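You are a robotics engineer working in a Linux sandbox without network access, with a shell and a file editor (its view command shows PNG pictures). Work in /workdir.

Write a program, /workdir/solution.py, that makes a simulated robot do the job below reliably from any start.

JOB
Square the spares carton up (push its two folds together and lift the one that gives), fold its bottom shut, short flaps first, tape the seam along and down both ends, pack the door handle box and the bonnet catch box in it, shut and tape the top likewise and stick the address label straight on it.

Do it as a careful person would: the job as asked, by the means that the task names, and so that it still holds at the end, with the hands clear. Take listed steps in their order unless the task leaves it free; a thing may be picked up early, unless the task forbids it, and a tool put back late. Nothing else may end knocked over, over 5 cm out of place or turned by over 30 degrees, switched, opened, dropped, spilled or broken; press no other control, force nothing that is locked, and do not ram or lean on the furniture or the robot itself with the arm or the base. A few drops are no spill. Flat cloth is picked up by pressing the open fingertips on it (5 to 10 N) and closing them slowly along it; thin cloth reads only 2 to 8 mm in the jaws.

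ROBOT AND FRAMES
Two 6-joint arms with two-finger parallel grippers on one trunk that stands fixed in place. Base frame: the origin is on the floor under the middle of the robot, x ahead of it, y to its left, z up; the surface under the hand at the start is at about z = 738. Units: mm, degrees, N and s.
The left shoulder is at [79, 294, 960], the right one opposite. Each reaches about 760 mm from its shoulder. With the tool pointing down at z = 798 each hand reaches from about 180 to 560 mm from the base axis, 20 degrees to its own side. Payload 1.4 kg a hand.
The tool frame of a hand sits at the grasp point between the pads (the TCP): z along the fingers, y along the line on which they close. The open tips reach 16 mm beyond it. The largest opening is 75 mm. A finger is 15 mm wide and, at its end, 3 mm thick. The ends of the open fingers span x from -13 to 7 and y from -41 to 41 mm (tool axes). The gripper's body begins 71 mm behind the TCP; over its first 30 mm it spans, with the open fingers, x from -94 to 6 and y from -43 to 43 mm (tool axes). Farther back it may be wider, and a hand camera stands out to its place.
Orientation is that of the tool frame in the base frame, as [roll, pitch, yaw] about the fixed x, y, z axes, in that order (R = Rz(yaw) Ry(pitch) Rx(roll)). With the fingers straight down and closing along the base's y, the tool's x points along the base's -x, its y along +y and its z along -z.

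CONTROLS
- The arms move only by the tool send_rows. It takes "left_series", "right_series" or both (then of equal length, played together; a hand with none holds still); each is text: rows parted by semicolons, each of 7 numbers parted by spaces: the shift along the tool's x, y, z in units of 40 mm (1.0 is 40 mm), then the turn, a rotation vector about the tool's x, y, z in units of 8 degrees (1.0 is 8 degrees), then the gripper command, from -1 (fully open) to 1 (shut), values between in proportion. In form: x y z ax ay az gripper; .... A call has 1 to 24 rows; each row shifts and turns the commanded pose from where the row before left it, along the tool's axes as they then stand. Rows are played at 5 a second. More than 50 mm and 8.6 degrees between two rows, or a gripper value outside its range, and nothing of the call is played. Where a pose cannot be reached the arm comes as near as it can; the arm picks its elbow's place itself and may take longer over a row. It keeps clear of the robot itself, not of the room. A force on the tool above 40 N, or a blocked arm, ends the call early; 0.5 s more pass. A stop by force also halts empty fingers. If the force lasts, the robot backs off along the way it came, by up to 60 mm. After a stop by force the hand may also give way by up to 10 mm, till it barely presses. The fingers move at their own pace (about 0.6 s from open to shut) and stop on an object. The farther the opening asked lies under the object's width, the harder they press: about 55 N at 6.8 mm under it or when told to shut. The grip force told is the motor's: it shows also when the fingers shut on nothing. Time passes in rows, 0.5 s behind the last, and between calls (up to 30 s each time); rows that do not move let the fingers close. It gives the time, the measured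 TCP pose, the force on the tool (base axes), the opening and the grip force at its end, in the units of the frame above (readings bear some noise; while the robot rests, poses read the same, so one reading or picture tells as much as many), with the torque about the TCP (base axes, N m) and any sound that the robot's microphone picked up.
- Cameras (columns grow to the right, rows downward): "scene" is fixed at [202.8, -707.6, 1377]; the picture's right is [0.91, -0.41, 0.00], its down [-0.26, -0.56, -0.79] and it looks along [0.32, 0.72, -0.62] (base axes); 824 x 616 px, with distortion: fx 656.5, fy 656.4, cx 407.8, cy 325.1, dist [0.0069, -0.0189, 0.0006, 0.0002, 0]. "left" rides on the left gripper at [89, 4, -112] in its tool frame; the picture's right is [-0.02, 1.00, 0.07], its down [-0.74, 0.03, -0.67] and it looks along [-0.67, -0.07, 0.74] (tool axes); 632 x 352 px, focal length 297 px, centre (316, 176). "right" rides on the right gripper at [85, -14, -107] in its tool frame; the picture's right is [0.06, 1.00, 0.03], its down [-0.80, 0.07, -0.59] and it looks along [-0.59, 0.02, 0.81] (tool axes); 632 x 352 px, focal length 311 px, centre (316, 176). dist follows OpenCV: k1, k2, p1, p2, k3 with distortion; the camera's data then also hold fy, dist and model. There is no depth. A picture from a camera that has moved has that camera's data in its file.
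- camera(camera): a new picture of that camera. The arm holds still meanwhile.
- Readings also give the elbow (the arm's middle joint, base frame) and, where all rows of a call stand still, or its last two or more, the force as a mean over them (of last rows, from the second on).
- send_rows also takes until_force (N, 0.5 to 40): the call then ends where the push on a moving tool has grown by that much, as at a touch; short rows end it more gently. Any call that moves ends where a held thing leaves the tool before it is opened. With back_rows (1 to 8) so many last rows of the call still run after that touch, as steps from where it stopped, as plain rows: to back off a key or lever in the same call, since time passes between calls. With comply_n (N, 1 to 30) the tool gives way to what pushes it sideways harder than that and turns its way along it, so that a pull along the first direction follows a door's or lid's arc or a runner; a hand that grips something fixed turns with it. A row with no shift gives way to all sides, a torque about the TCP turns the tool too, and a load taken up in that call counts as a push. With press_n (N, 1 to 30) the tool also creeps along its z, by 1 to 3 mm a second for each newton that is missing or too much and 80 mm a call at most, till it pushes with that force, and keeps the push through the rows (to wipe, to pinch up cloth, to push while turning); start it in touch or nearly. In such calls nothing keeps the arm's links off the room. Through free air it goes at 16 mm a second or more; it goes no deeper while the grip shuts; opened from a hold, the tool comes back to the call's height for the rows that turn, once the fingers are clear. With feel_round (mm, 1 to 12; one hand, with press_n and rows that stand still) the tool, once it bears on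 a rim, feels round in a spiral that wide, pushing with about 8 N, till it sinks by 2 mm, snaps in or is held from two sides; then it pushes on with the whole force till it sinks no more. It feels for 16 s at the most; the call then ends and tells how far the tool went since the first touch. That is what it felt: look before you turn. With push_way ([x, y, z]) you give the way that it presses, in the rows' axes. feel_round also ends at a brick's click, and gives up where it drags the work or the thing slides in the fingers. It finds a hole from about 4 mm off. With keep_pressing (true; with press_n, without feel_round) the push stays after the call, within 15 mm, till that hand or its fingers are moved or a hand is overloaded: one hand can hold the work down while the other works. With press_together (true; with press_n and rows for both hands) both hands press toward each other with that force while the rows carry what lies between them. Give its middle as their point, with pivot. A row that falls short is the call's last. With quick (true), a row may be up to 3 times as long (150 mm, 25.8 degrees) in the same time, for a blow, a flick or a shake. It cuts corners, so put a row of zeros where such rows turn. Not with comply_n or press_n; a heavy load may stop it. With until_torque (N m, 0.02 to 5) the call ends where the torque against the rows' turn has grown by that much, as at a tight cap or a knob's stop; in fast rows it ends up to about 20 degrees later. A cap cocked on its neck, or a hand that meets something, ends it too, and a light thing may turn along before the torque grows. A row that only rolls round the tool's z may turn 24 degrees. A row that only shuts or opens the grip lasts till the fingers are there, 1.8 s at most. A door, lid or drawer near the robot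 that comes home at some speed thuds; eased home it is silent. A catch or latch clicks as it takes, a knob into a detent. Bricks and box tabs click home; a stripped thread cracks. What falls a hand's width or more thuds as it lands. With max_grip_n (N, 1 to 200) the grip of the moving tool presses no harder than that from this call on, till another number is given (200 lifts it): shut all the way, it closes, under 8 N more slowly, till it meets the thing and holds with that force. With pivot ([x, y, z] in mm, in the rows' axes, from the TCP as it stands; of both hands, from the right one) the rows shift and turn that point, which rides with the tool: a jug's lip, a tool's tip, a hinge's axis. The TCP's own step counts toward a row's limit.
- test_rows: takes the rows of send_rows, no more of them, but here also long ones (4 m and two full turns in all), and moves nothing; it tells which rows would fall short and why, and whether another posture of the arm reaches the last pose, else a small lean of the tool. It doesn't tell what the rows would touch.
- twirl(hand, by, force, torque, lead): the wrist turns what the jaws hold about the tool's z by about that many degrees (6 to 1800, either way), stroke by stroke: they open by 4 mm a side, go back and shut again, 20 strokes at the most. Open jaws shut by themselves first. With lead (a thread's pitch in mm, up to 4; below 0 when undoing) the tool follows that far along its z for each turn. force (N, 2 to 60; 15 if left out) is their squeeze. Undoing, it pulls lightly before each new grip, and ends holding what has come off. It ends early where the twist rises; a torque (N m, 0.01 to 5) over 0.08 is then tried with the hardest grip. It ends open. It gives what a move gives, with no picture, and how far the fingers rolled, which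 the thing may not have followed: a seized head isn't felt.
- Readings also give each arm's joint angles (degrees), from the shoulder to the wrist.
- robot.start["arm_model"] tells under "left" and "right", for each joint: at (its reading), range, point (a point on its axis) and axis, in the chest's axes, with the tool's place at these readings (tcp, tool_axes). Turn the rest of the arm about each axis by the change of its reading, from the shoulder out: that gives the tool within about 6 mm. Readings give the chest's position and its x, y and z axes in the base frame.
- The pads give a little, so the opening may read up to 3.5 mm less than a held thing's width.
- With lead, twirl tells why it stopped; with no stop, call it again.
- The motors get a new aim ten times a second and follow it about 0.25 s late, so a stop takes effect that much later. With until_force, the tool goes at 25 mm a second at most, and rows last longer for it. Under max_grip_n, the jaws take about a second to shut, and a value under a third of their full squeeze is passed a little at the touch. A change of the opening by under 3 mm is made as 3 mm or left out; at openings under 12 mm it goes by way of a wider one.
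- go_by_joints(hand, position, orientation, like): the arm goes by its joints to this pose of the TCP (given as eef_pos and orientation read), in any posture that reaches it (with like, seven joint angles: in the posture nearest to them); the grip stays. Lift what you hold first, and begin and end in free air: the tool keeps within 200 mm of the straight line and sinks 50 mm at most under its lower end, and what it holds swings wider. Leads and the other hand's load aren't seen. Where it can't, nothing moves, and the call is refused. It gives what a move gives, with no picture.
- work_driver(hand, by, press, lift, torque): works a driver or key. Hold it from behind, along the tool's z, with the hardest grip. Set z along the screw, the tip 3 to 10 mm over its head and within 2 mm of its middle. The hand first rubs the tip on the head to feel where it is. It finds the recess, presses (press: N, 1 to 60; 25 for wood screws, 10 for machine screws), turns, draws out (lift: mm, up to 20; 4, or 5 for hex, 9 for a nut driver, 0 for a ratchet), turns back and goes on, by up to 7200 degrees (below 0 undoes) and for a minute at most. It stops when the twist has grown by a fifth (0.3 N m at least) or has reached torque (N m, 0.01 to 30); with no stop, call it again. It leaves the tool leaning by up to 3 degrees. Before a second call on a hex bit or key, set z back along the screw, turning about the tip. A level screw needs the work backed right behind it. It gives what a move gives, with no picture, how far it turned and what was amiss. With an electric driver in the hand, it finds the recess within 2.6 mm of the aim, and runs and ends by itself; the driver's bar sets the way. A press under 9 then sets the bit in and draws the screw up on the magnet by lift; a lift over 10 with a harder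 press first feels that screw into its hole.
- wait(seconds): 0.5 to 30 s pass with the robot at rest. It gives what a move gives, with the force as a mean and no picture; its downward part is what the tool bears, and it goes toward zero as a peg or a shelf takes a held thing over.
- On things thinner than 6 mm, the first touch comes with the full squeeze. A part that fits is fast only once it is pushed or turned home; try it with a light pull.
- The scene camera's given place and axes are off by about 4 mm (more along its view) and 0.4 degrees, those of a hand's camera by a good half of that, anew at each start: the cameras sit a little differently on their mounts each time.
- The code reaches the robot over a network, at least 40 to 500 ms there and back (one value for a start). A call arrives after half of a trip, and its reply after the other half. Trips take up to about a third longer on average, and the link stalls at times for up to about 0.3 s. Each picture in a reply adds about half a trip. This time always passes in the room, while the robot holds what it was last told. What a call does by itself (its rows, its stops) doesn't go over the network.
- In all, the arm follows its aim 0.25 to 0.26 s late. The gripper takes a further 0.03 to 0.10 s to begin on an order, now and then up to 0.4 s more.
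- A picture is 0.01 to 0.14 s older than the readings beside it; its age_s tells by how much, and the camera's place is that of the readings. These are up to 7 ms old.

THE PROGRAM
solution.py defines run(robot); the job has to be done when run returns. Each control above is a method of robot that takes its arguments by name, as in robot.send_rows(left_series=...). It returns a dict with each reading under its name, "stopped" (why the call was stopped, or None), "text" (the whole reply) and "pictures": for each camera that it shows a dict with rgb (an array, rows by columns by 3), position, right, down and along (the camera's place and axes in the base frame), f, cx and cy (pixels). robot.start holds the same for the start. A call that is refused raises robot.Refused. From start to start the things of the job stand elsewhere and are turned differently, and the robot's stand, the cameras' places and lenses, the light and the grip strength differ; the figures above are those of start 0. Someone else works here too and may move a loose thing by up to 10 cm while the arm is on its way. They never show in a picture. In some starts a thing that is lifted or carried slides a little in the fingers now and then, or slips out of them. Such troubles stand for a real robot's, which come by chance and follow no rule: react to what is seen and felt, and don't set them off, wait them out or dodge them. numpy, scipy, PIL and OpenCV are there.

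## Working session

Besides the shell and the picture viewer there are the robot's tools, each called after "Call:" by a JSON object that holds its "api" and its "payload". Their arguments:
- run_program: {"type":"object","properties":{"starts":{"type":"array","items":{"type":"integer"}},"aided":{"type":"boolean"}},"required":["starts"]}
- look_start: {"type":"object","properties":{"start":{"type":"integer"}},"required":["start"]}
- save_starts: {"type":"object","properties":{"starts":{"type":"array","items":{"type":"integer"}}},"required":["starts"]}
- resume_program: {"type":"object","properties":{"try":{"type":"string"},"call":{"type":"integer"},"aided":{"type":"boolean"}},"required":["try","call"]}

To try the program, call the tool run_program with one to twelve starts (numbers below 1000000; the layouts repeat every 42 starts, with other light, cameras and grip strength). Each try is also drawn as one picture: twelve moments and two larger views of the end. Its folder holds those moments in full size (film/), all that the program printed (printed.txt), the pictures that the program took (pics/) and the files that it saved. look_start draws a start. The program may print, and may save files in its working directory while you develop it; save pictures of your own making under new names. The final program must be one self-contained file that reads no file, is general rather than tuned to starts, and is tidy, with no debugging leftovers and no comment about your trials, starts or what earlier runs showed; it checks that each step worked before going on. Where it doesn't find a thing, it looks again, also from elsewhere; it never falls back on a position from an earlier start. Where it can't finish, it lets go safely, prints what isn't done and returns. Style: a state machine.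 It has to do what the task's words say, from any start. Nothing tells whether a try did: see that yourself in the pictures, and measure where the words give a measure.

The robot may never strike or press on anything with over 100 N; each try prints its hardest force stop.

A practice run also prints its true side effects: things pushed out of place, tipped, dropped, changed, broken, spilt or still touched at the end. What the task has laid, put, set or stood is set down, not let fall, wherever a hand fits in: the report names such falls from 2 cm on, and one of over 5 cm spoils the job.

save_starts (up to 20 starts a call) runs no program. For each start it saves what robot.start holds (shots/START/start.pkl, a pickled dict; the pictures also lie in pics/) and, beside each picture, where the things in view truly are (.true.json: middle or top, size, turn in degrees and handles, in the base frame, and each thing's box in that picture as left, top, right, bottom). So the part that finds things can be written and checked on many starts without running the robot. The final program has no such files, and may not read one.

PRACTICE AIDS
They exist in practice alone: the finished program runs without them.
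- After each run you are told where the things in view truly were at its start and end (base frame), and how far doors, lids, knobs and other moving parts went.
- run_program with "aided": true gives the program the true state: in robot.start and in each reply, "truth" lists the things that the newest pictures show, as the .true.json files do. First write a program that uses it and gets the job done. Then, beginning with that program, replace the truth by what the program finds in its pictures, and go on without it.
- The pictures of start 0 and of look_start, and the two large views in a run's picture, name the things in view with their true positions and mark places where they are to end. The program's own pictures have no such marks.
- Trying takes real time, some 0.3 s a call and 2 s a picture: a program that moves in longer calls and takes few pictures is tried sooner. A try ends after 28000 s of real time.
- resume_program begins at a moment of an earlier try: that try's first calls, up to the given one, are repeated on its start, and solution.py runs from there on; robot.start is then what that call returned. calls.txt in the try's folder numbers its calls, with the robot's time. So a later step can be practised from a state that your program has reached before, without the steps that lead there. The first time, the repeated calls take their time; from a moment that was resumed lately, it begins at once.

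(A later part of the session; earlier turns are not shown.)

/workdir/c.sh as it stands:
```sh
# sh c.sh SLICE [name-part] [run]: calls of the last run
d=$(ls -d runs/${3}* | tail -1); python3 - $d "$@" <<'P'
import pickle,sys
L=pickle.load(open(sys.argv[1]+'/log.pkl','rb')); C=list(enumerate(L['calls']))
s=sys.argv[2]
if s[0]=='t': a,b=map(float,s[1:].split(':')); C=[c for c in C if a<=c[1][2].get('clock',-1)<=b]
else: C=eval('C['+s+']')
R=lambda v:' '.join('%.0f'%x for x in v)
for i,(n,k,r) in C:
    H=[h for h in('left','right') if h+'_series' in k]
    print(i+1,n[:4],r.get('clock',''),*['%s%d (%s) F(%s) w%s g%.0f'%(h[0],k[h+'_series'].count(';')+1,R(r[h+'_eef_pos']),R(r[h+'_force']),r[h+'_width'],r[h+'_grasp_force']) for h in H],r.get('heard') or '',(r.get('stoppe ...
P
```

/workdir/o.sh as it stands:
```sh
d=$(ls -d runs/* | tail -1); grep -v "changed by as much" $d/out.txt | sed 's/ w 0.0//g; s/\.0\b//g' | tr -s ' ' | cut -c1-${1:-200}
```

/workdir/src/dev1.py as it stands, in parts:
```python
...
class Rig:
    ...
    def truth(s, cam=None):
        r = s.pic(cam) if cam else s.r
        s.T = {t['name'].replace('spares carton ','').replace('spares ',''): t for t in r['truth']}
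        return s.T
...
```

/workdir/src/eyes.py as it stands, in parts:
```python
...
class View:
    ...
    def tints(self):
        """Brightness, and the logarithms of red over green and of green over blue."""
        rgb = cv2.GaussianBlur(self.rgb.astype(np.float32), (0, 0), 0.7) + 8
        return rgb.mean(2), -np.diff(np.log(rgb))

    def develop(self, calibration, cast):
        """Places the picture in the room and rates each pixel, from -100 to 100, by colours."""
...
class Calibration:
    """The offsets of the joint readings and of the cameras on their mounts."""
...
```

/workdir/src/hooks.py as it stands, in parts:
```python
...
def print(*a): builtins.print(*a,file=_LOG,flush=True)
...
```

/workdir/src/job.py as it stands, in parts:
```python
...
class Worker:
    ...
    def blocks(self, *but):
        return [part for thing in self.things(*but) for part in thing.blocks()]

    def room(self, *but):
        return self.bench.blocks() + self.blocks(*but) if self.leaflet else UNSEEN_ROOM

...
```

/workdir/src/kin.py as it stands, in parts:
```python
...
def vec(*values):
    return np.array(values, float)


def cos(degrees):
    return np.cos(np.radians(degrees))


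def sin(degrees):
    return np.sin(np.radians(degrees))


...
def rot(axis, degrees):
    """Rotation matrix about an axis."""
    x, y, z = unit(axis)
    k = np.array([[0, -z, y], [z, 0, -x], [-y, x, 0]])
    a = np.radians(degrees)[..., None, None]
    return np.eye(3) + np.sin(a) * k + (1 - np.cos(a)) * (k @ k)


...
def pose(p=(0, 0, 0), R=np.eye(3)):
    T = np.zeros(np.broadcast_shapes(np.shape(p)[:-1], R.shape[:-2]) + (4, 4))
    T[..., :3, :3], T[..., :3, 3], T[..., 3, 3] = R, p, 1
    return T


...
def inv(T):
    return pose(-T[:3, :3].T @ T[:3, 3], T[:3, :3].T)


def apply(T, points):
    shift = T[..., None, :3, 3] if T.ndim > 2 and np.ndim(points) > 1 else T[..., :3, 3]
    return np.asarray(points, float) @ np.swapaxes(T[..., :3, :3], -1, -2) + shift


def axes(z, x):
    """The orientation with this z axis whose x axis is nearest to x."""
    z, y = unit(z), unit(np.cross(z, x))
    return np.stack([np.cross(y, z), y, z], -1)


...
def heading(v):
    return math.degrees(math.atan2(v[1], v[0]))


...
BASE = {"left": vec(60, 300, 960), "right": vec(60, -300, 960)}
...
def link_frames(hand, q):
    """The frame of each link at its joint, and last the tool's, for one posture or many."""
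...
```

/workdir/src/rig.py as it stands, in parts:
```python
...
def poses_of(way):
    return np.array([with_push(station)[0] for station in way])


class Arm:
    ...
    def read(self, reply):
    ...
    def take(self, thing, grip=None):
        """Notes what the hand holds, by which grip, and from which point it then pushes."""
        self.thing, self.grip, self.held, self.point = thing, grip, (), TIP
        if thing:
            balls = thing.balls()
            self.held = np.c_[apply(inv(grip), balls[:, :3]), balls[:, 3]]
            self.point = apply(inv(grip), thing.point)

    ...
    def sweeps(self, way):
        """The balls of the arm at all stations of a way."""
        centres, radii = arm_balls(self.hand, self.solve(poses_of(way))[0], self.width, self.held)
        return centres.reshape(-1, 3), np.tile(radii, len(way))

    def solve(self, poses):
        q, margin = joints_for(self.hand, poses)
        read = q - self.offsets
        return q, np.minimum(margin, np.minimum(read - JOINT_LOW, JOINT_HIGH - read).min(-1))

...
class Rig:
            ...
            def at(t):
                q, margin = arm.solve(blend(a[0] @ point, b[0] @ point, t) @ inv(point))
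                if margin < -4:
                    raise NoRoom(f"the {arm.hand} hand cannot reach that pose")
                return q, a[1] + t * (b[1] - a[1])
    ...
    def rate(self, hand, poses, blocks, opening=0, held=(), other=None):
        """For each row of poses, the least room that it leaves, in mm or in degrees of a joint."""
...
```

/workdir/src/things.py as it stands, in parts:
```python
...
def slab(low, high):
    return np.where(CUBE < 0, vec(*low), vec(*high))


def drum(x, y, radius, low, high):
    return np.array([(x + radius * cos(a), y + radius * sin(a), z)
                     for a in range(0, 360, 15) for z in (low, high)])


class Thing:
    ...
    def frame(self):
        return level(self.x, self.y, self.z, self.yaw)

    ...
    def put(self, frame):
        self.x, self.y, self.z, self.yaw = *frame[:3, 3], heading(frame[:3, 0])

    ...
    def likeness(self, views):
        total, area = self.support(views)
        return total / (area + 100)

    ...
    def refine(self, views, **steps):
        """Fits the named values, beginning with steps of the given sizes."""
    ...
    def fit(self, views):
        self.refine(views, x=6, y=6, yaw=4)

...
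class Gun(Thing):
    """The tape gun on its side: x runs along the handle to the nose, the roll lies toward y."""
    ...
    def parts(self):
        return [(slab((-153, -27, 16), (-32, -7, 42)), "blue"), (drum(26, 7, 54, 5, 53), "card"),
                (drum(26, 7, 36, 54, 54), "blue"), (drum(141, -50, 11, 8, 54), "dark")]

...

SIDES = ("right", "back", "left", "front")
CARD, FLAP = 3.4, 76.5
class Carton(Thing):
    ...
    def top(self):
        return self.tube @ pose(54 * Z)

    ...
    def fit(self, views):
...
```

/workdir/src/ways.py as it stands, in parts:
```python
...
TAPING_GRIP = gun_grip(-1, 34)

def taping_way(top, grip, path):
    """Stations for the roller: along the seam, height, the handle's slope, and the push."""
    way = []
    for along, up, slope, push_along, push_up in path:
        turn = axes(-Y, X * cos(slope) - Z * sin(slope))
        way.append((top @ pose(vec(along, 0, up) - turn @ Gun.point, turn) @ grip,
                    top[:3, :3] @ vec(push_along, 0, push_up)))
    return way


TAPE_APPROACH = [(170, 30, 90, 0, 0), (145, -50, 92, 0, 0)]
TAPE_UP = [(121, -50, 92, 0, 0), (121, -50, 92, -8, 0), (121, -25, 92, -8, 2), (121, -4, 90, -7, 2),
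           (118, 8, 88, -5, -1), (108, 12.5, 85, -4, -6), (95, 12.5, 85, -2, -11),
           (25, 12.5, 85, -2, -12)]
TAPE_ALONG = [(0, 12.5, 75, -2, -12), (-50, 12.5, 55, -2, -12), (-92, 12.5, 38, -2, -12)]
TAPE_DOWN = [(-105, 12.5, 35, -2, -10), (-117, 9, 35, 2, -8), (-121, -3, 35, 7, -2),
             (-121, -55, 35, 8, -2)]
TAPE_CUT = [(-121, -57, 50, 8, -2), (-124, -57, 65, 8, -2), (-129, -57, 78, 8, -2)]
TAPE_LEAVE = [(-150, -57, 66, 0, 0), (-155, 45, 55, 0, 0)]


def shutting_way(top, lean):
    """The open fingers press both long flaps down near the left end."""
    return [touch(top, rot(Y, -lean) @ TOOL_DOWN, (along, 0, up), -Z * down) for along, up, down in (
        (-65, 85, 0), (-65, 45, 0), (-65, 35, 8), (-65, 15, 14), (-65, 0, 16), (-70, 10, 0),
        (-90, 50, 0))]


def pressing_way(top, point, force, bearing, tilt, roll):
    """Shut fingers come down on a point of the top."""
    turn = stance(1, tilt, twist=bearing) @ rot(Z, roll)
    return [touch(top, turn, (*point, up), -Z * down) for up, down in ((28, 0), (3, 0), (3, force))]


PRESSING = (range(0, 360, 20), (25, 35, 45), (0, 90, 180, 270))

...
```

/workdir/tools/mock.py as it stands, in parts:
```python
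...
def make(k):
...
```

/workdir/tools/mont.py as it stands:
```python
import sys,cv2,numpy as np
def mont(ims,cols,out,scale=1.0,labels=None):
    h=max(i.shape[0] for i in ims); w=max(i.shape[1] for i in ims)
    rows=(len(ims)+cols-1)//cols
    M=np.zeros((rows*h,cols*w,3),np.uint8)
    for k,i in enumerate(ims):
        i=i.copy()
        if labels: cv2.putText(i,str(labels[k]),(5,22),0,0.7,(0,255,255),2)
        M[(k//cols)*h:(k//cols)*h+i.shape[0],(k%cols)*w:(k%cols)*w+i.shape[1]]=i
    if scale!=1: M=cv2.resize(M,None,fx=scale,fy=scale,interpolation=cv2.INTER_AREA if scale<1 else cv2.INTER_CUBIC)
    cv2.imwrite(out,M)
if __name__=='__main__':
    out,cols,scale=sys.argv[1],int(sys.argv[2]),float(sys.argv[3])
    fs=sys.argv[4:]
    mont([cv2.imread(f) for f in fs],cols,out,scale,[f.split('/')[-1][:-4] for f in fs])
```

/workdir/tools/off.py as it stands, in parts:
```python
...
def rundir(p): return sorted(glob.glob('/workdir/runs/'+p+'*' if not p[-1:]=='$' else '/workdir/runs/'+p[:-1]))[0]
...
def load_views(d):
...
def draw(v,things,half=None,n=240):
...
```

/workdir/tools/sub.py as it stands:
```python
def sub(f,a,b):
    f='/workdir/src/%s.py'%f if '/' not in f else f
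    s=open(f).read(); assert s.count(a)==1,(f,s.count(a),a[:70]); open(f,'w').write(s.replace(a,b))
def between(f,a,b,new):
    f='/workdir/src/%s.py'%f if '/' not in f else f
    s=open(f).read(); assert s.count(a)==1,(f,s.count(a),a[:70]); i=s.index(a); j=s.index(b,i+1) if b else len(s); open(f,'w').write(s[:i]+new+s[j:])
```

```bash
cd /workdir && sh o.sh
```

```text
0 lay_out t197 cpu0
 see door h #1 (336 105 -128) err [ 1 -2 0] 0.5 0.30
 t207 l [-317 -91 76] lag [0 0 1] w70 
 see door h #2 (331 104 -129) err [-4 -3 0] -0.3 0.43
 see door h #2 (331 104 -129) err [-4 -3 0] -0.2 0.39
 t211 l [-316 -93 12] lag [ 0 -3 -1] w70 
 t211 l [-316 -96 11] lag [0 0 0] w70 
 t217 l [-320 -96 75] lag [2 2 4] w41 
 t220 l [-332 -108 36] lag [-1 0 -2] w41 
 t221 l [-333 -109 33] lag [0 1 1] w41 
 t222 l [-332 -109 18] lag [0 2 2] w41 
 t225 l [-331 -111 72] lag [0 2 4] w64 
 see carton #5 (374 -224 -99) err [-3 0 -1] -0.3 skew 2/2 rblf 0/-0 0/0 0/0 0/0 0.98
 choose left (20, 0)
 choose right (10, 0)
 t254 l [-111 6 44] lag [-1 4 5] w0 r [77 35 45] lag [-1 2 3] w0 
 see carton #8 (384 -219 -100) err [-3 -2 -1] -0.4 skew 2/2 rblf 0/-0 0/0 0/0 0/0 0.99
1 lay_out t265 cpu4
 see carton #11 (384 -219 -100) err [-3 -2 -1] -0.3 skew 2/2 rblf 0/-0 0/0 0/0 0/0 0.99
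2 square t272 cpu5
 choose left (-1, 48, 15)
 choose right (1, 39, 0)
 t279 l [-199 -3 5] lag [1 3 3] w0 r [202 1 9] lag [ 0 -1 0] w10 
 t282 l [-180 -1 6] lag [2 1 2] w0 r [184 1 9] lag [-2 -1 0] w9 
 t285 l [-178 0 9] lag [ 0 0 -1] w0 r [162 0 80] lag [-2 0 1] w10 lw30
 t300 l [-298 -2 114] lag [0 2 4] w0 r [-79 1 109] lag [-6 -1 -7] w10 lw135
 t315 l [-298 -2 114] lag [0 2 4] w0 r [ 82 -1 184] lag [ 2 1 -1] w10 lw92
 see carton #14 (403 -134 -100) err [ 1 -1 0] -0.3 skew 92/92 rblf -3/0 3/0 0/-0 0/0 0.98
3 stand_up t325 cpu7
 choose left (-1, -35)
 t339 l [ -6 -92 158] lag [ 0 3 -1] w61 lw92
 t340 l [ -8 -88 165] lag [2 3 6] w20 lw92
 t346 l [-102 30 223] lag [ 2 -1 -7] w3 lw99
 t349 l [-39 75 262] lag [-1 2 3] w45 bb-3 lw98
 see carton #17 (386 -71 -71) err [3 2 0] -0.6 skew 97/98 rblf 0/0 0/-3 3/-0 -3/0 0.92
4 fold_short t363 cpu10
 choose left (-1, 35, 0)
 choose right (1, 35, 15)
 t378 l [-58 8 191] lag [ 9 -1 -10] w0 r [115 2 158] lag [-3 -2 1] w0 bb-5 bt2 lb74 lw94
 t383 l [-135 -4 230] lag [ 0 0 -1] w0 r [134 3 158] lag [1 0 0] w0 bb-5 lb39 lw92
 t391 l [-114 0 160] lag [ 2 0 -1] w0 r [ 61 -5 172] lag [-13 -2 9] w0 bb-5 lb39 lw91 rb100
 t396 l [-135 -4 158] lag [0 1 0] w0 r [134 3 229] lag [1 0 0] w0 bb-5 lb39 lw91 rb54
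 see carton #20 (387 -69 -74) err [5 0 0] -0.8 skew 91/91 rblf 54/54 -3/-5 39/39 -3/0 0.89
 choose left (-1, 16)
 choose right (1, 16)
 t416 l [-78 -38 132] lag [7 3 1] w0 r [ 82 -36 132] lag [-9 0 1] w0 bb-5 lb148 lw90 rb150
 t434 l [-102 -38 225] lag [1 2 1] w0 r [102 -35 227] lag [ 1 -1 -1] w0 bb-5 lb89 lw90 rb91
 see carton #23 (386 -68 -74) err [4 0 0] -0.5 skew 91/90 rblf 87/91 -3/-5 87/89 -3/0 0.92
5 fold_long t445 cpu15
 choose left (-1, 35, 25)
 choose right (1, 35, 35)
 t455 l [-87 -51 150] lag [ 0 -9 -3] w0 r [ 98 63 146] lag [-4 4 1] w0 bb-5 lb89 lw87 rb91
 t455 l [-86 -57 150] lag [ 0 -8 -3] w0 r [ 94 66 146] lag [-3 3 1] w0 bb-5 lb89 lw87 rb91
 t456 l [-86 -58 151] lag [-1 -8 -4] w0 r [ 94 66 146] lag [-4 3 1] w0 bb-5 lb89 lw87 rb91
 t458 l [-138 0 146] lag [2 0 1] w0 r [136 0 148] lag [ 0 0 -1] w0 bb-5 lb89 lw87 rb91
 see carton #26 (390 -73 -38) err [3 1 0] -0.9 skew 87/87 rblf 87/91 -3/-5 90/89 -3/0 0.91
 choose left (-60,)
 choose right (18,)
 t482 l [-66 77 228] lag [3 0 0] w40 r [ 11 -28 208] lag [-1 1 -1] w75 bb-5 lb89 lw87 rb91
 t484 r [ 10 -32 170] lag [0 5 2] w75 lb89 lw87 rb100
 t488 l [-64 31 209] lag [ 1 0 -6] w3 bb58 fb-15 lb90 lw87 rb101
 t500 l [-64 46 220] lag [1 1 0] w3 bb36 fb-4 lb89 lw88 rb100
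 t504 l [-116 31 246] lag [ 1 -1 -1] w40 r [ 11 -27 284] lag [-1 0 -1] w75 bb33 fb-4 lb89 lw88 rb91
 see carton #29 (387 -78 -38) err [ 0 -2 0] -0.8 skew 88/88 rblf 87/91 33/33 93/89 -3/-4 0.81
 choose left (-1, 35, -20)
 choose right (1, 35, 0)
 t531 l [ -6 27 183] lag [ 9 -9 2] w0 r [ -2 -81 165] lag [-1 -1 -2] w0 bb90 fb-4 ft6 lb90 lw87 rb91
 t545 l [ 1 103 235] lag [ 2 2 -2] w0 r [ -2 -105 164] lag [-1 0 -1] w0 bb53 fb-4 lb90 lw87 rb91
 t553 l [ 1 83 161] lag [ 2 -1 1] w0 r [ -2 -28 180] lag [-1 10 5] w0 bb53 bt3 fb90 lb90 lw87 rb91
 t567 l [ 2 103 164] lag [ 1 2 -2] w0 r [ -2 -104 234] lag [-1 -1 -1] w0 bb53 fb53 lb90 lw87 rb91
 see carton #32 (393 -80 -38) err [-1 -1 0] -0.6 skew 88/87 rblf 87/91 51/53 90/90 54/53 0.86
6 ready_gun t580 cpu23
 choose left (1, 35, -25)
 choose right (1, 35, 35)
 t590 l [-86 29 151] lag [-2 2 -3] w0 r [128 -11 146] lag [ 1 -1 1] w0 bb53 fb53 lb89 lw87 rb91
 t591 l [-86 30 151] lag [-2 3 -3] w0 r [129 -12 146] lag [ 1 -2 1] w0 bb53 fb53 lb89 lw87 rb91
 t592 l [-86 30 151] lag [-2 3 -4] w0 r [128 -12 146] lag [ 1 -2 1] w0 bb53 fb53 lb89 lw87 rb91
 t594 l [-138 0 145] lag [2 0 2] w0 r [136 -1 148] lag [ 0 1 -1] w0 bb53 fb53 lb89 lw87 rb91
 see carton #35 (417 -85 -49) err [ 0 -1 0] -0.8 skew 88/87 rblf 90/91 54/53 90/89 54/53 0.86
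 see tape g #36 (494 -548 -13) err [ 2 -1 1] 0.4 0.24 NOT FOUND
 see tape g #38 (494 -548 -13) err [ 2 -1 1] 0.4 0.36 NOT FOUND
 see tape g #40 (497 -548 -14) err [6 0 1] -0.9 0.45
 t625 r [ 368 -288 82] lag [1 1 1] w48 bb53 fb53 lb89 lw87 rb91
 see tape g #41 (500 -549 -12) err [ 9 -1 1] 1.3 0.77
 see tape g #41 (499 -549 -13) err [ 8 -1 1] 1 0.69
 t629 r [ 370 -289 18] lag [2 1 0] w48 bb53 fb53 lb89 lw87 rb91
 t629 r [ 372 -287 18] lag [ 0 -1 0] w48 bb53 fb53 lb89 lw87 rb91
 t632 r [ 544 -199 37] lag [ 2 -1 9] w22 bb53 fb53 lb89 lw87 rb91
 t635 r [ 473 -107 48] lag [ 0 -2 -2] w22 bb53 fb53 lb89 lw87 rb91
 t636 r [ 475 -108 47] lag [-1 -1 -1] w22 bb53 fb53 lb89 lw87 rb91
 t638 r [ 471 -114 27] lag [3 5 4] w22 bb53 fb53 lb89 lw87 rb91
 t640 r [ 403 -293 75] lag [1 3 8] w42 bb53 fb53 lb89 lw87 rb91
 see tape g #42 (500 -540 30) err [13 8 0] -0.4 0.21 NOT FOUND
 see tape g #44 (489 -542 32) err [2 7 0] 1.2 0.44
7 ready_gun t650 cpu30
8 tape t651 cpu30
 see tape g #45 (489 -542 32) err [2 7 0] 1.2 0.24 NOT FOUND
 see tape g #47 (487 -542 32) err [0 6 0] 1.4 0.44
 t666 r [ 398 -302 81] lag [1 0 2] w48 bb53 fb53 lb89 lw87 rb91
 see tape g #48 (492 -543 31) err [5 5 0] 0.8 0.74
 see tape g #48 (492 -543 31) err [5 5 0] 0.7 0.72
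 t671 r [ 405 -302 25] lag [-3 3 -8] w48 bb53 fb53 lb89 lw87 rb91
 t671 r [ 404 -303 16] lag [-1 4 2] w48 bb53 fb53 lb89 lw87 rb91
 t674 r [ 462 -112 32] lag [ 7 -3 14] w22 bb53 fb53 lb89 lw87 rb91
 t676 r [ 467 -112 104] lag [ 2 -3 11] w22 bb53 fb53 lb89 lw87 rb91
 see carton #50 (418 -84 -49) err [1 0 0] -0.9 skew 87/87 rblf 90/91 54/53 90/89 54/53 0.88
 choose left (40,)
 t690 l [-80 -3 183] lag [15 3 -2] w70 bb90 fb90 lb90 lw87 rb91
 t701 r [146 -3 131] lag [-1 3 0] w22 bb90 fb90 lb90 lw87 rb91
 ! 706.2 heard: rip
 t708 r [ 11 -10 188] lag [14 10 6] w22 bb90 fb90 lb90 lw88 rb91
 t713 l [-92 -1 228] lag [2 1 3] w70 bb90 fb90 lb90 lw88 rb91
 ! 715.2 heard: snap
 ! 719.3 heard: rip, rip
 t719 r [-122 15 187] lag [ 30 -15 7] w22 bb90 fb90 lb90 lw88 rb91
TROUBLE tape the left hand has no room for that
CRASH NoRoom('the left hand has no room for that') _st:2219 step:2116 tape:1999 plan:1523 g:2194 choose:475
```

```bash
cd /workdir
cat >> tools/off.py <<'E'
def developed(d,numbers=None):
    L,V=load_views(rundir(d)); S=L['end']; cal=Calibration(); vars(cal).update(S['eyes']['calibration']); V={v.number:v for v in V if numbers is None or v.number in numbers}
    for v in V.values(): v.develop(cal,S['eyes']['casts'][v.camera])
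    L['cal']=cal
    return L,V
def thing(v):
    t=object.__new__(globals()[v['__c']]); vars(t).update({a:b for a,b in v.items() if a[:2]!='__'}); return t
E
python3 - <<'E'
exec(open('/workdir/tools/off.py').read())
L,V=developed('051',[36,41,51,52,53,54,55,56,48]); g=thing(L['snaps'][6][2]['gun'])
ims=[draw(V[n],[g]) for n in (36,41)]
class H(Gun): frame=None
for n in (51,52,53,54,55,56):
    h=H(); h.frame=link_frames('right',V[n].joints['right']+L['cal'].offsets['right'])[-1]@inv(L['end']['rig']['arms']['right']['grip']); im=draw(V[n],[h]); ims.append(im if im.shape[0]<400 else im[60:412,100:732])
mont(ims,3,'v/a.png',0.9)
E
sh c.sh t700:720
```

```text
265 send 700.8 r8 (537 -235 1069) F(1 -0 -4) w21.8 g60  
266 send 706.2 r24 (464 -157 1123) F(0 -1 8) w21.8 g60 rip 
267 send 708.4 r8 (439 -119 1125) F(1 -2 8) w21.8 g60  
268 wait 709.5  
272 send 713.0 l12 (356 -18 982) F(-1 -1 -1) w70.2 g0  
273 send 715.2 l8 (176 220 1080) F(1 0 1) w70.2 g0 snap 
274 send 719.3 r17 (273 96 1084) F(2 -2 10) w21.8 g60 rip, rip 
```

View /workdir/v/a.png

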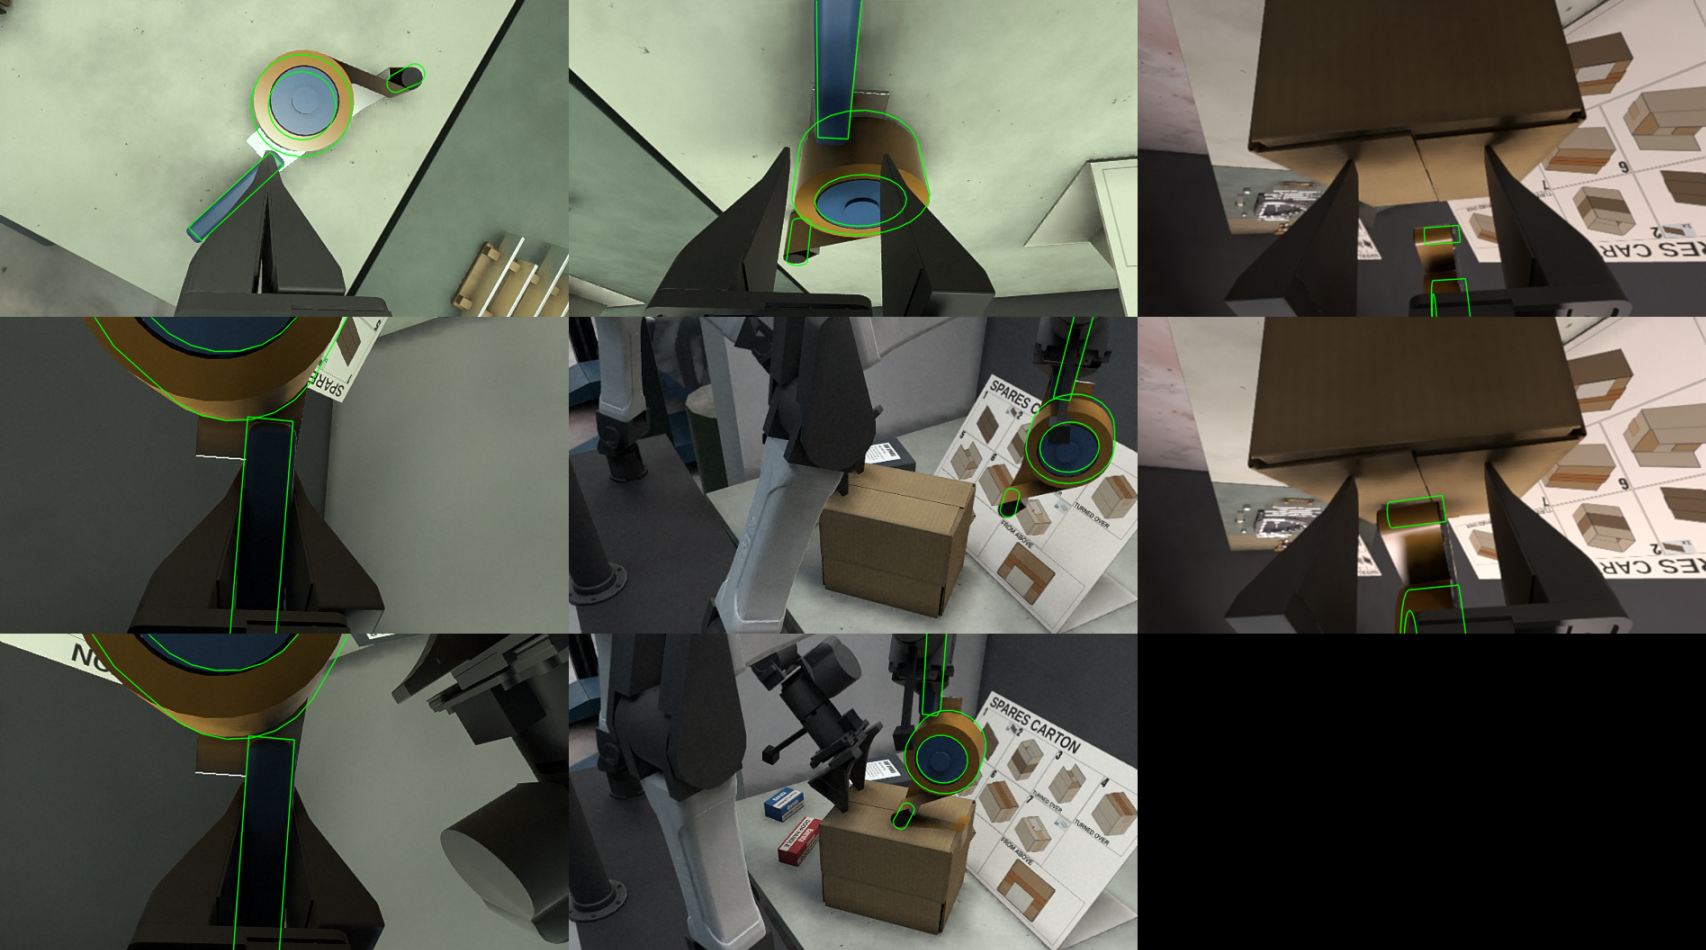

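```bash
cd /workdir && python3 - <<'E'
exec(open('/workdir/tools/off.py').read())
L,V=developed('051',[54,56]); 
f=cv2.imread(sorted(glob.glob(rundir('051')+'/film/*'))[-1]); F=cv2.imread(rundir('051')+'/film.png'); print(f.shape,F.shape)
a=cv2.resize(V[56].rgb[180:380,350:600,::-1],None,fx=2.4,fy=2.4,interpolation=cv2.INTER_CUBIC); b=cv2.resize(V[54].rgb[120:320,190:440,::-1],None,fx=2.4,fy=2.4,interpolation=cv2.INTER_CUBIC)
h=F.shape[0]; c=F[h-F.shape[1]*3//8:]; c=cv2.resize(c,(1200,450))
cv2.imwrite('v/a.png',np.vstack([np.hstack([a,b]),c]))
E
```

```text
(400, 640, 3) (1000, 1280, 3)
```

View /workdir/v/a.png

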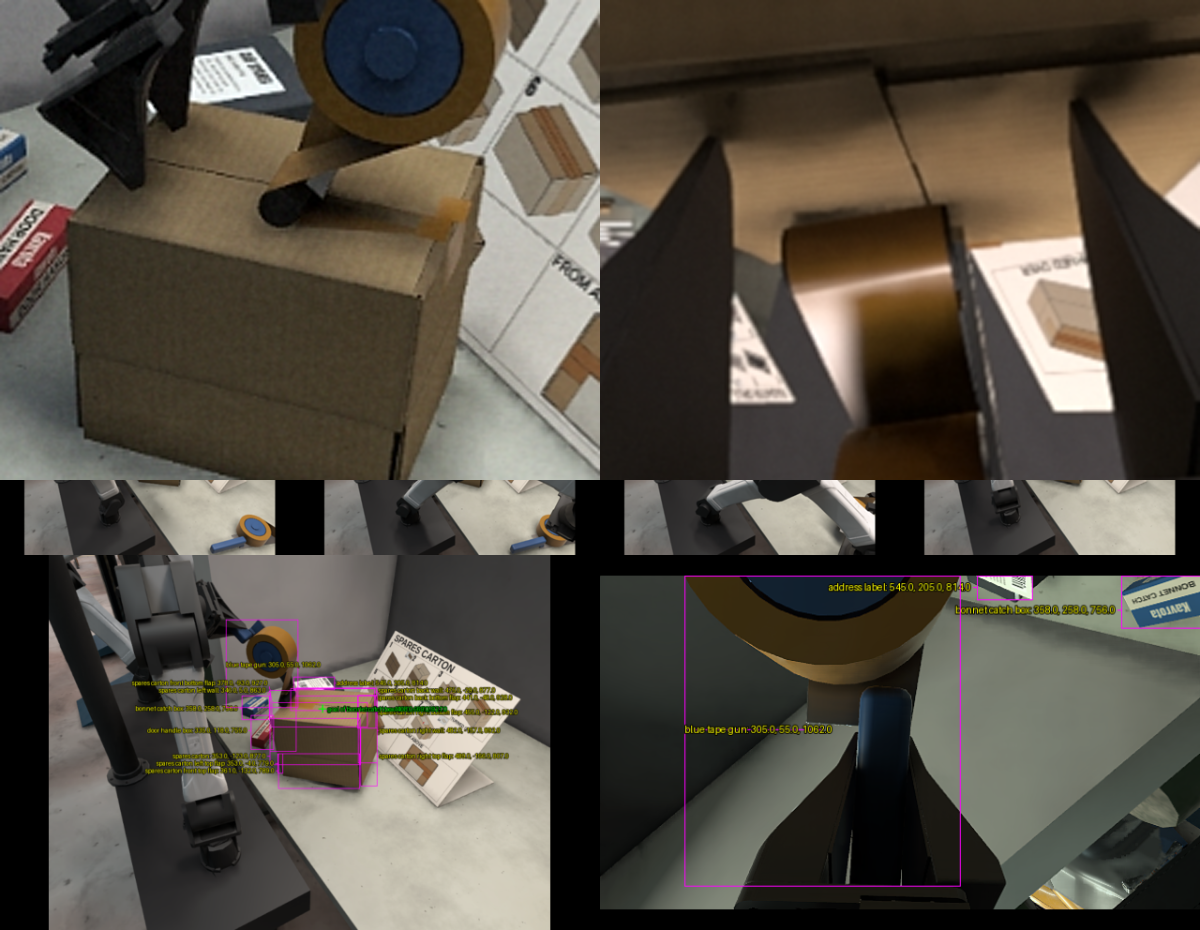

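```bash
cd /workdir && cat > /tmp/a.py <<'E'
__name__='x'
exec(open('/workdir/tools/mock.py').read())
m,j=make(13)
c=j.carton; c.lying=False; c.skew=90; c.right=c.left=c.back=c.front=90; R=j.arms['right']; R.take(j.gun,TAPING_GRIP); R.width=22
for lower in (0,90):
 c.lower=lower
 for st in ((415,-85,-49),(400,-85,-42),(400,-60,-55),(400,-110,-42)):
  c.put(j.bench.at(*st)); room=j.room(c)
  W=[taping_way(c.top,R.grip,p) for p in (TAPE_APPROACH,TAPE_UP,TAPE_ALONG,TAPE_DOWN,TAPE_CUT,TAPE_LEAVE)]
  print(lower,st,[int(j.rig.rate('right',poses_of(w)[None],room,22,R.held)[0]) for w in W])
  other=R.sweeps(W[3]+W[4])
  for pt in ((15,15),(50,15),(15,40),(50,40)):
    O=list(itertools.product(range(-90,91,15),(25,35,45,55,65),range(0,360,45)))
    P=np.array([poses_of(pressing_way(c.top,pt,22,*o)) for o in O])
    a=j.rig.rate('left',P,room,0,other=other); i=a.argmax(); print('   ',pt,O[i],a[i].round(),'joint',j.arms['left'].solve(P[i])[1].min().round(),'room',j.rig.rate('left',P[i:i+1],room).round(),'noroom',j.rig.rate('left',P,[],0,other=other).max().round())
E
python3 /tmp/a.py
```

```text
0 (415, -85, -49) [26, 45, 26, 22, 34, 35]
    (15, 15) (45, 35, 90) -6.0 joint -6.0 room [-6.] noroom -6.0
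    (50, 15) (45, 25, 90) -7.0 joint -7.0 room [-7.] noroom -7.0
    (15, 40) (30, 65, 135) -4.0 joint 11.0 room [11.] noroom -4.0
    (50, 40) (60, 35, 0) -5.0 joint -5.0 room [-5.] noroom -5.0
0 (400, -85, -42) [14, 41, 20, -5, 35, 29]
    (15, 15) (30, 65, 225) 24.0 joint 28.0 room [28.] noroom 24.0
    (50, 15) (30, 65, 225) 24.0 joint 29.0 room [29.] noroom 24.0
    (15, 40) (45, 65, 225) 30.0 joint 37.0 room [37.] noroom 30.0
    (50, 40) (30, 65, 135) 26.0 joint 26.0 room [26.] noroom 26.0
0 (400, -60, -55) [39, 49, 22, 19, 30, 4]
    (15, 15) (90, 55, 135) -6.0 joint -6.0 room [-6.] noroom -6.0
    (50, 15) (90, 45, 135) -5.0 joint -5.0 room [-5.] noroom -5.0
    (15, 40) (30, 35, 315) -6.0 joint -6.0 room [-6.] noroom -6.0
    (50, 40) (30, 45, 315) -7.0 joint -7.0 room [-7.] noroom -7.0
0 (400, -110, -42) [10, 39, 20, -5, 34, 29]
    (15, 15) (30, 65, 225) 25.0 joint 30.0 room [30.] noroom 25.0
    (50, 15) (30, 65, 270) 26.0 joint 31.0 room [31.] noroom 26.0
    (15, 40) (45, 65, 225) 30.0 joint 39.0 room [39.] noroom 30.0
    (50, 40) (45, 65, 225) 31.0 joint 40.0 room [40.] noroom 31.0
90 (415, -85, -49) [37, 43, 26, 22, 24, 7]
    (15, 15) (45, 65, 225) -5.0 joint 33.0 room [33.] noroom -5.0
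    (50, 15) (45, 25, 90) -7.0 joint -7.0 room [-7.] noroom -7.0
    (15, 40) (45, 65, 270) 1.0 joint 33.0 room [33.] noroom 1.0
    (50, 40) (60, 65, 270) -5.0 joint 47.0 room [47.] noroom -5.0
90 (400, -85, -42) [36, 43, 20, -5, 22, 15]
    (15, 15) (15, 55, 90) 27.0 joint 27.0 room [27.] noroom 27.0
    (50, 15) (30, 65, 225) 24.0 joint 29.0 room [29.] noroom 24.0
    (15, 40) (30, 55, 225) 30.0 joint 36.0 room [36.] noroom 30.0
    (50, 40) (45, 65, 225) 31.0 joint 38.0 room [38.] noroom 31.0
90 (400, -60, -55) [42, 43, 22, 9, 3, 2]
    (15, 15) (15, 35, 45) -5.0 joint -5.0 room [-5.] noroom -5.0
    (50, 15) (90, 45, 135) -5.0 joint -5.0 room [-5.] noroom -5.0
    (15, 40) (30, 35, 315) -6.0 joint -6.0 room [-6.] noroom -6.0
    (50, 40) (30, 45, 315) -7.0 joint -7.0 room [-7.] noroom -7.0
90 (400, -110, -42) [36, 43, 20, -5, 34, 29]
    (15, 15) (30, 65, 225) 25.0 joint 30.0 room [30.] noroom 25.0
    (50, 15) (30, 65, 225) 30.0 joint 30.0 room [30.] noroom 30.0
    (15, 40) (30, 55, 225) 37.0 joint 37.0 room [37.] noroom 37.0
    (50, 40) (30, 55, 270) 36.0 joint 36.0 room [36.] noroom 36.0
```

```bash
cd /workdir && python3 - <<'E'
exec(open('/workdir/tools/sub.py').read())
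between('ways','def taping_way(','def shutting_way(','''def taping_way(top, grip, path):
    """Stations for the roller: along the seam, height, the handle's slope, and the push."""
    way = []
    for along, up, slope, push in path:
        turn = axes(-Y, X * cos(slope) - Z * sin(slope))
        inward = -Z if up > 10 else -np.sign(along) * top[:3, 0]
        way.append((top @ pose(vec(along, 0, up) - turn @ Gun.point, turn) @ grip, push * inward))
    return way


TAPE_APPROACH = [(165, 30, 90, 0), (135, -54, 92, 0)]
TAPE_UP = [(121, -54, 92, 2), (121, -54, 92, 8), (121, -38, 92, 8), (121, -22, 92, 8),
           (121, -7, 92, 8), (121, -3, 90, 1), (117, 11, 88, 0.1), (104, 12.5, 85, 2),
           *[(along, 12.5, 85, 10) for along in (104, 92, 76, 60, 44, 28)]]
TAPE_ALONG = [(28 - 21 * i, 12.5, 85 - 7 * i, 10) for i in range(7)]
TAPE_DOWN = [(-104, 12.5, 42, 8), (-106, 12.5, 42, 1), (-117, 11, 42, 0.1), (-121, -3, 42, 2),
             *[(-121, up, 42, 8) for up in (-5, -21, -37, -54)]]
TAPE_CUT = [(-121, -56, 52, 8), (-124, -57, 65, 8), (-129, -57, 78, 8)]
TAPE_LEAVE = [(-150, -57, 60, 0), (-155, 45, 50, 0)]


''')
sub('ways','PRESSING = (range(0, 360, 20), (25, 35, 45), (0, 90, 180, 270))','PRESSING = (range(0, 360, 15), (25, 40, 55, 65), range(0, 360, 45))')
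E
cat > /tmp/a.py <<'E'
__name__='x'
exec(open('/workdir/tools/mock.py').read())
m,j=make(13)
c=j.carton; c.lying=False; c.skew=90; c.right=c.left=c.back=c.front=90; R=j.arms['right']; R.take(j.gun,TAPING_GRIP); R.width=22
for x,y in ((395,-85),(415,-45),(415,-85),(415,-150),(415,-210),(450,-85),(450,-170),(480,-120)):
  print(x,y,round(heading(vec(x,y,0)-BASE['left'])),end=': ')
  for yaw in (-54,-50,-46,-42,-38,-34):
    res=[]
    for c.lower in (0,90):
      c.put(j.bench.at(x,y,yaw)); room=j.bench.blocks()
      W=[taping_way(c.top,R.grip,p) for p in (TAPE_APPROACH,TAPE_UP,TAPE_ALONG,TAPE_DOWN,TAPE_CUT,TAPE_LEAVE)]
      r=[int(j.rig.rate('right',poses_of(w)[None],room,22,R.held)[0]) for w in W]
      other=R.sweeps(W[3][::7]+W[4][1:])
      O=list(itertools.product(range(0,91,15),(40,55,65),range(0,360,45)))
      P=np.array([poses_of(pressing_way(c.top,(15,20),22,*o)) for o in O])
      res.append(r+[int(j.rig.rate('left',P,room,0,other=other).max())])
    r=np.min(res,0); print('%d: R%d(%d) L%d |'%(yaw,r[:6].min(),r[:6].argmin(),r[6]),end=' ')
  print()
E
python3 /tmp/a.py
```

```text
395 -85 -49: -54: R20(5) L-6 | -50: R25(3) L-2 | -46: R18(3) L10 | -42: R8(3) L26 | -38: R0(3) L28 | -34: R-8(0) L28 | 
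415 -45 -44: -54: R-8(5) L-6 | -50: R13(5) L-5 | -46: R22(0) L-3 | -42: R9(0) L7 | -38: R-8(0) L21 | -34: R-17(0) L28 | 
415 -85 -47: -54: R23(5) L-7 | -50: R27(3) L-1 | -46: R19(0) L9 | -42: R6(0) L19 | -38: R-8(0) L28 | -34: R-19(0) L28 | 
415 -150 -52: -54: R26(3) L-2 | -50: R20(0) L10 | -46: R8(0) L10 | -42: R-8(0) L26 | -38: R-17(0) L28 | -34: R-30(0) L28 | 
415 -210 -55: -54: R15(0) L5 | -50: R2(0) L10 | -46: R-9(0) L10 | -42: R-22(0) L10 | -38: R-35(0) L13 | -34: R-48(0) L27 | 
450 -85 -45: -54: R21(0) L-5 | -50: R8(0) L-6 | -46: R-8(0) L3 | -42: R-18(0) L13 | -38: R-32(0) L28 | -34: R-45(0) L28 | 
450 -170 -50: -54: R6(0) L-7 | -50: R-8(0) L3 | -46: R-20(0) L10 | -42: R-33(0) L10 | -38: R-47(0) L10 | -34: R-60(0) L19 | 
480 -120 -45: -54: R-8(0) L-5 | -50: R-17(0) L-5 | -46: R-31(0) L0 | -42: R-45(0) L10 | -38: R-59(0) L10 | -34: R-73(0) L13 | 
```

```bash
cd /workdir && python3 - <<'E'
exec(open('/workdir/tools/sub.py').read())
between('ways','TAPE_APPROACH =','TAPE_ALONG =','''TAPE_APPROACH = [(158, -30, 84, 0), (135, -54, 87, 0)]
TAPE_UP = [(121, -54, 87, 2), *[(121, up, 87, 8) for up in (-54, -38, -22, -7)],
           (121, -3, 85, 1), (117, 11, 82, 0.1), (104, 12.5, 82, 2),
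           *[(along, 12.5, 85, 10) for along in (104, 92, 76, 60, 44, 28)]]
''')
sub('ways','(124, -57, 65, 8), (-129, -57, 78, 8)]'[1:],'123, -57, 61, 8), (-126, -57, 70, 8)]')
E
sed -i 's/(-54,-50,-46,-42,-38,-34)/(-50,-47,-44,-41,-38)/' /tmp/a.py; python3 /tmp/a.py
```

```text
395 -85 -49: -50: R25(3) L0 | -47: R20(3) L9 | -44: R13(3) L16 | -41: R6(3) L28 | -38: R0(3) L30 | 
415 -45 -44: -50: R13(5) L-5 | -47: R28(3) L-6 | -44: R29(3) L0 | -41: R23(3) L11 | -38: R17(3) L21 | 
415 -85 -47: -50: R27(3) L-1 | -47: R28(3) L5 | -44: R29(3) L12 | -41: R23(3) L24 | -38: R17(3) L30 | 
415 -150 -52: -50: R28(3) L11 | -47: R29(3) L18 | -44: R29(3) L18 | -41: R24(3) L30 | -38: R21(3) L33 | 
415 -210 -55: -50: R29(3) L12 | -47: R30(3) L12 | -44: R28(4) L12 | -41: R25(3) L18 | -38: R21(3) L18 | 
450 -85 -45: -50: R30(3) L-6 | -47: R32(3) L0 | -44: R33(3) L8 | -41: R35(3) L19 | -38: R31(1) L28 | 
450 -170 -50: -50: R32(3) L3 | -47: R34(3) L12 | -44: R34(1) L12 | -41: R31(1) L13 | -38: R22(1) L18 | 
480 -120 -45: -50: R34(3) L-5 | -47: R33(1) L-5 | -44: R24(1) L10 | -41: R16(1) L12 | -38: R7(1) L18 | 
```

```bash
cd /workdir && python3 - <<'E'
exec(open('/workdir/tools/off.py').read())
L,V=developed('051',[36,37,39,41,42,48,52,53]); ims=[]
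for n in (36,39,48,52):
    v=V[n]; b,t=v.tints(); r,y=np.moveaxis(t-L['end']['eyes']['casts'][v.camera],-1,0); bl=(-0.8*r-0.6*y)
    m=np.zeros(b.shape+(3,),np.uint8); m[bl>0.1]=(110,0,0); m[bl>0.15]=(255,0,0); m[bl>.22]=(255,180,0); m[v.shows['card']>0]=(0,120,200); m[~v.free]//=3
    ims+=[v.rgb[:,:,::-1],m]
mont(ims,4,'v/a.png',0.6)
E
```

```text
(no output)
```

View /workdir/v/a.png

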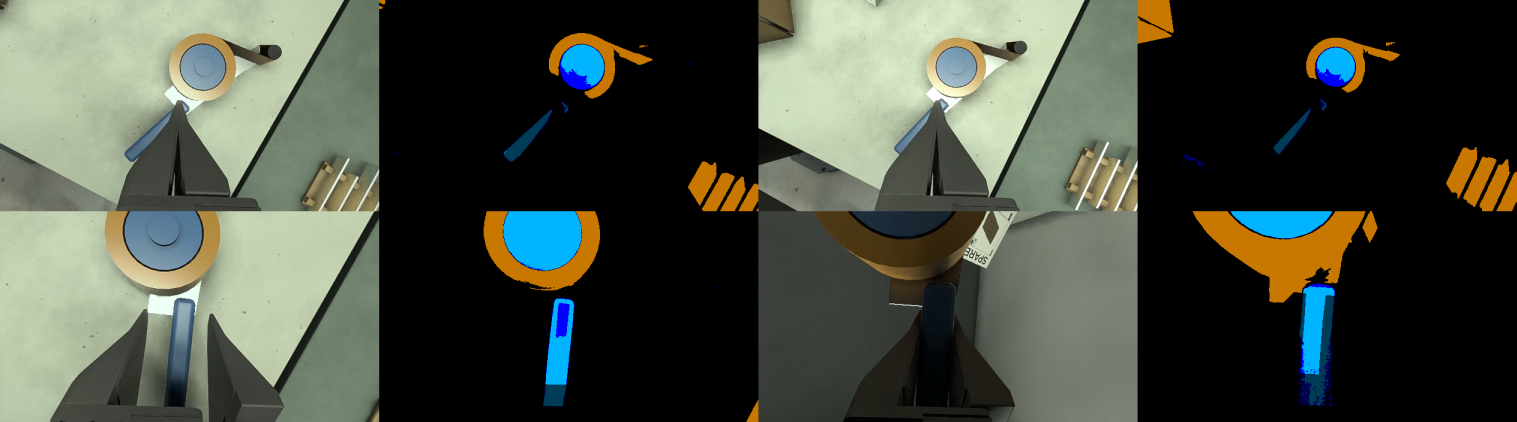

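```bash
cd /workdir && python3 - <<'E'
exec(open('/workdir/tools/sub.py').read())
sub('eyes','''                   "ink":''','''                   "bluish": lit * (-0.8 * red - 0.6 * yellow) / 0.04 - 3.5,
                   "ink":''')
E
cat > /tmp/g.py <<'E'
exec(open('/workdir/tools/off.py').read())
L,V=developed('051',[36,37,38,39,41,42,43,44,45,46,48,52,55,53,56])
class G(Gun):
    hx,hy,R,r,z0,z1,zh,ya,yb,za,zb,xa,xb,rx,ry=26,7,54,36,5,53,54,-27,-7,16,42,-153,-32,141,-50
    def parts(s): return [(slab((-48,-28,0),(-20,20,3)),'any'),(slab((s.xa,s.ya,s.za),(s.xb,s.yb,s.zb)),"bluish"),(drum(s.hx,s.hy,s.R,s.z0,s.z1),"card"),(drum(s.hx,s.hy,s.r,s.zh,s.zh),"bluish"),(drum(s.rx,s.ry,11,8,54),"dark")]
for k,N in ((6,[36,37,38,39,41]),(8,[42,43,44,45,46,48])):
    g=G(); vars(g).update(L['snaps'][k][2]['gun']); W=[V[n] for n in N]; g.fit(W); print(g.frame[:3,3],g.yaw,[round(g.likeness([w]),2) for w in W])
    for _ in range(2):
        g.refine(W,hx=2,hy=2,r=2,zh=2,R=2,z1=2); g.refine(W,ya=2,yb=2,za=2,zb=2,xa=2,xb=2); g.refine(W,rx=2,ry=2)
    print({k:round(float(v),1) for k,v in vars(g).items() if hasattr(G,k) and k[0]!='_'})
E
python3 /tmp/g.py
```

```text
[ 499.2 -548.2  732.8] -12.333556637223136 [np.float64(0.6), np.float64(0.51), np.float64(0.69), np.float64(0.58), np.float64(0.73)]
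{'hx': 25.9, 'hy': 7.5, 'r': 36.2, 'zh': 53.1, 'R': 52.5, 'z1': 58.2, 'ya': -28.0, 'yb': -6.7, 'za': 24.4, 'zb': 41.0, 'xa': -168.6, 'xb': -32.2, 'rx': 129.5, 'ry': -54.3}
[ 492.5 -542.   732.5] 31.27057357887513 [np.float64(0.64), np.float64(0.59), np.float64(0.63), np.float64(0.6), np.float64(0.55), np.float64(0.81)]
{'hx': 27.6, 'hy': 7.3, 'r': 37.0, 'zh': 47.2, 'R': 53.2, 'z1': 54.0, 'ya': -26.9, 'yb': -7.0, 'za': 21.5, 'zb': 45.5, 'xa': -162.3, 'xb': -35.3, 'rx': 130.3, 'ry': -54.5}
```

```bash
cd /workdir && python3 - <<'E'
exec(open('/workdir/tools/sub.py').read())
sub('things','''        return [(slab((-153, -27, 16), (-32, -7, 42)), "blue"), (drum(26, 7, 54, 5, 53), "card"),
                (drum(26, 7, 36, 54, 54), "blue"), (drum(141, -50, 11, 8, 54), "dark")]''','''        return [(slab((-153, -27, 18), (-33, -7, 42)), "bluish"), (drum(26, 7, 54, 5, 53), "card"),
                (drum(26, 7, 38, 54, 54), "any"), (drum(26, 7, 36, 54, 54), "bluish")]''')
sub('things','''SIDES = (''','''class HeldGun(Gun):
    """The gun in a hand; it may have slid along its handle, or swung between the pads."""

    def __init__(self, tool, grip):
        super().__init__()
        self.tool, self.first_grip, self.slid, self.swung = tool, grip, 0.0, 0.0

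    @property
    def grip(self):
        return pose(self.slid * X) @ self.first_grip @ pose(R=rot(Y, self.swung))

    @property
    def frame(self):
        return self.tool @ inv(self.grip)

    def parts(self):
        handle, roll, *hub = super().parts()
        return [handle, (drum(26, 7, 54, 40, 53), "card"), (slab((-60, -30, 45), (-15, 30, 45)), "any"),
                handle, *hub]


SIDES = (''')
E
cat > /tmp/g.py <<'E'
exec(open('/workdir/tools/off.py').read())
L,V=developed('051',[51,52,55,53,56,54]); G=L['end']['rig']['arms']['right']['grip']; C=thing(L['end']['carton']); ims=[]
for N in ([52],[53],[52,53],[55],[56],[55,56]):
    W=[V[n] for n in N]; tool=link_frames('right',W[0].joints['right']+L['cal'].offsets['right'])[-1]
    h=HeldGun(tool,G); p0=apply(inv(C.top)@h.frame,h.point); h.refine(W,slid=8,swung=4); t=W[0].truth['blue tape gun']
    print(N,round(h.slid,1),round(h.swung,1),round(h.likeness(W),2),p0,apply(inv(C.top)@h.frame,h.point),'centre err',(apply(h.frame,(0,0,29))-apply(L['end']['gauge'],t['centre']))@C.top[:3,:3])
E
python3 /tmp/g.py
```

```text
[52] 0.7 -7.7 0.28 [170.6  -4.1  24. ] [170.5 -30.6  26.5] centre err [  3.8  -3.7 -10.5]
[53] -5.8 -0.4 0.71 [170.6  -4.1  24. ] [170.5  -5.5  18.2] centre err [  3.8   3.5 -17.2]
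[52, 53] 0.3 -8.6 0.32 [170.6  -4.1  24. ] [170.5 -33.7  26.6] centre err [  3.8  -4.6 -10.7]
[55] 0.0 -6.9 0.24 [ 10.4 -15.5   0.4] [ 10.7 -39.3   2.7] centre err [  3.1  -5.2 -10.6]
[56] 0.3 -3.9 0.65 [ 10.4 -15.5   0.4] [ 10.5 -29.1   1.7] centre err [  3.1  -2.2 -10.6]
[55, 56] 0.5 -5.8 0.3 [ 10.4 -15.5   0.4] [ 10.6 -35.5   2.7] centre err [  3.1  -4.1 -10.2]
```

```bash
cd /workdir && python3 - <<'E'
exec(open('/workdir/tools/off.py').read())
L,V=developed('051',[51,54,56]); ims=[]
for n,w in ((51,np.s_[192:352,220:420]),(54,np.s_[150:310,220:420]),(56,np.s_[190:350,380:580])):
    v=V[n]; b,t=v.tints(); r,y=np.moveaxis(t-L['end']['eyes']['casts'][v.camera],-1,0); c=(0.5*r+0.87*y)
    ims+=[cv2.resize(i[w],None,fx=2,fy=2) for i in (v.rgb[:,:,::-1],cv2.applyColorMap(np.uint8(np.clip(c*200,0,255)),cv2.COLORMAP_TURBO))]
mont(ims[::2]+ims[1::2],3,'v/a.png',1)
E
```

```text
(no output)
```

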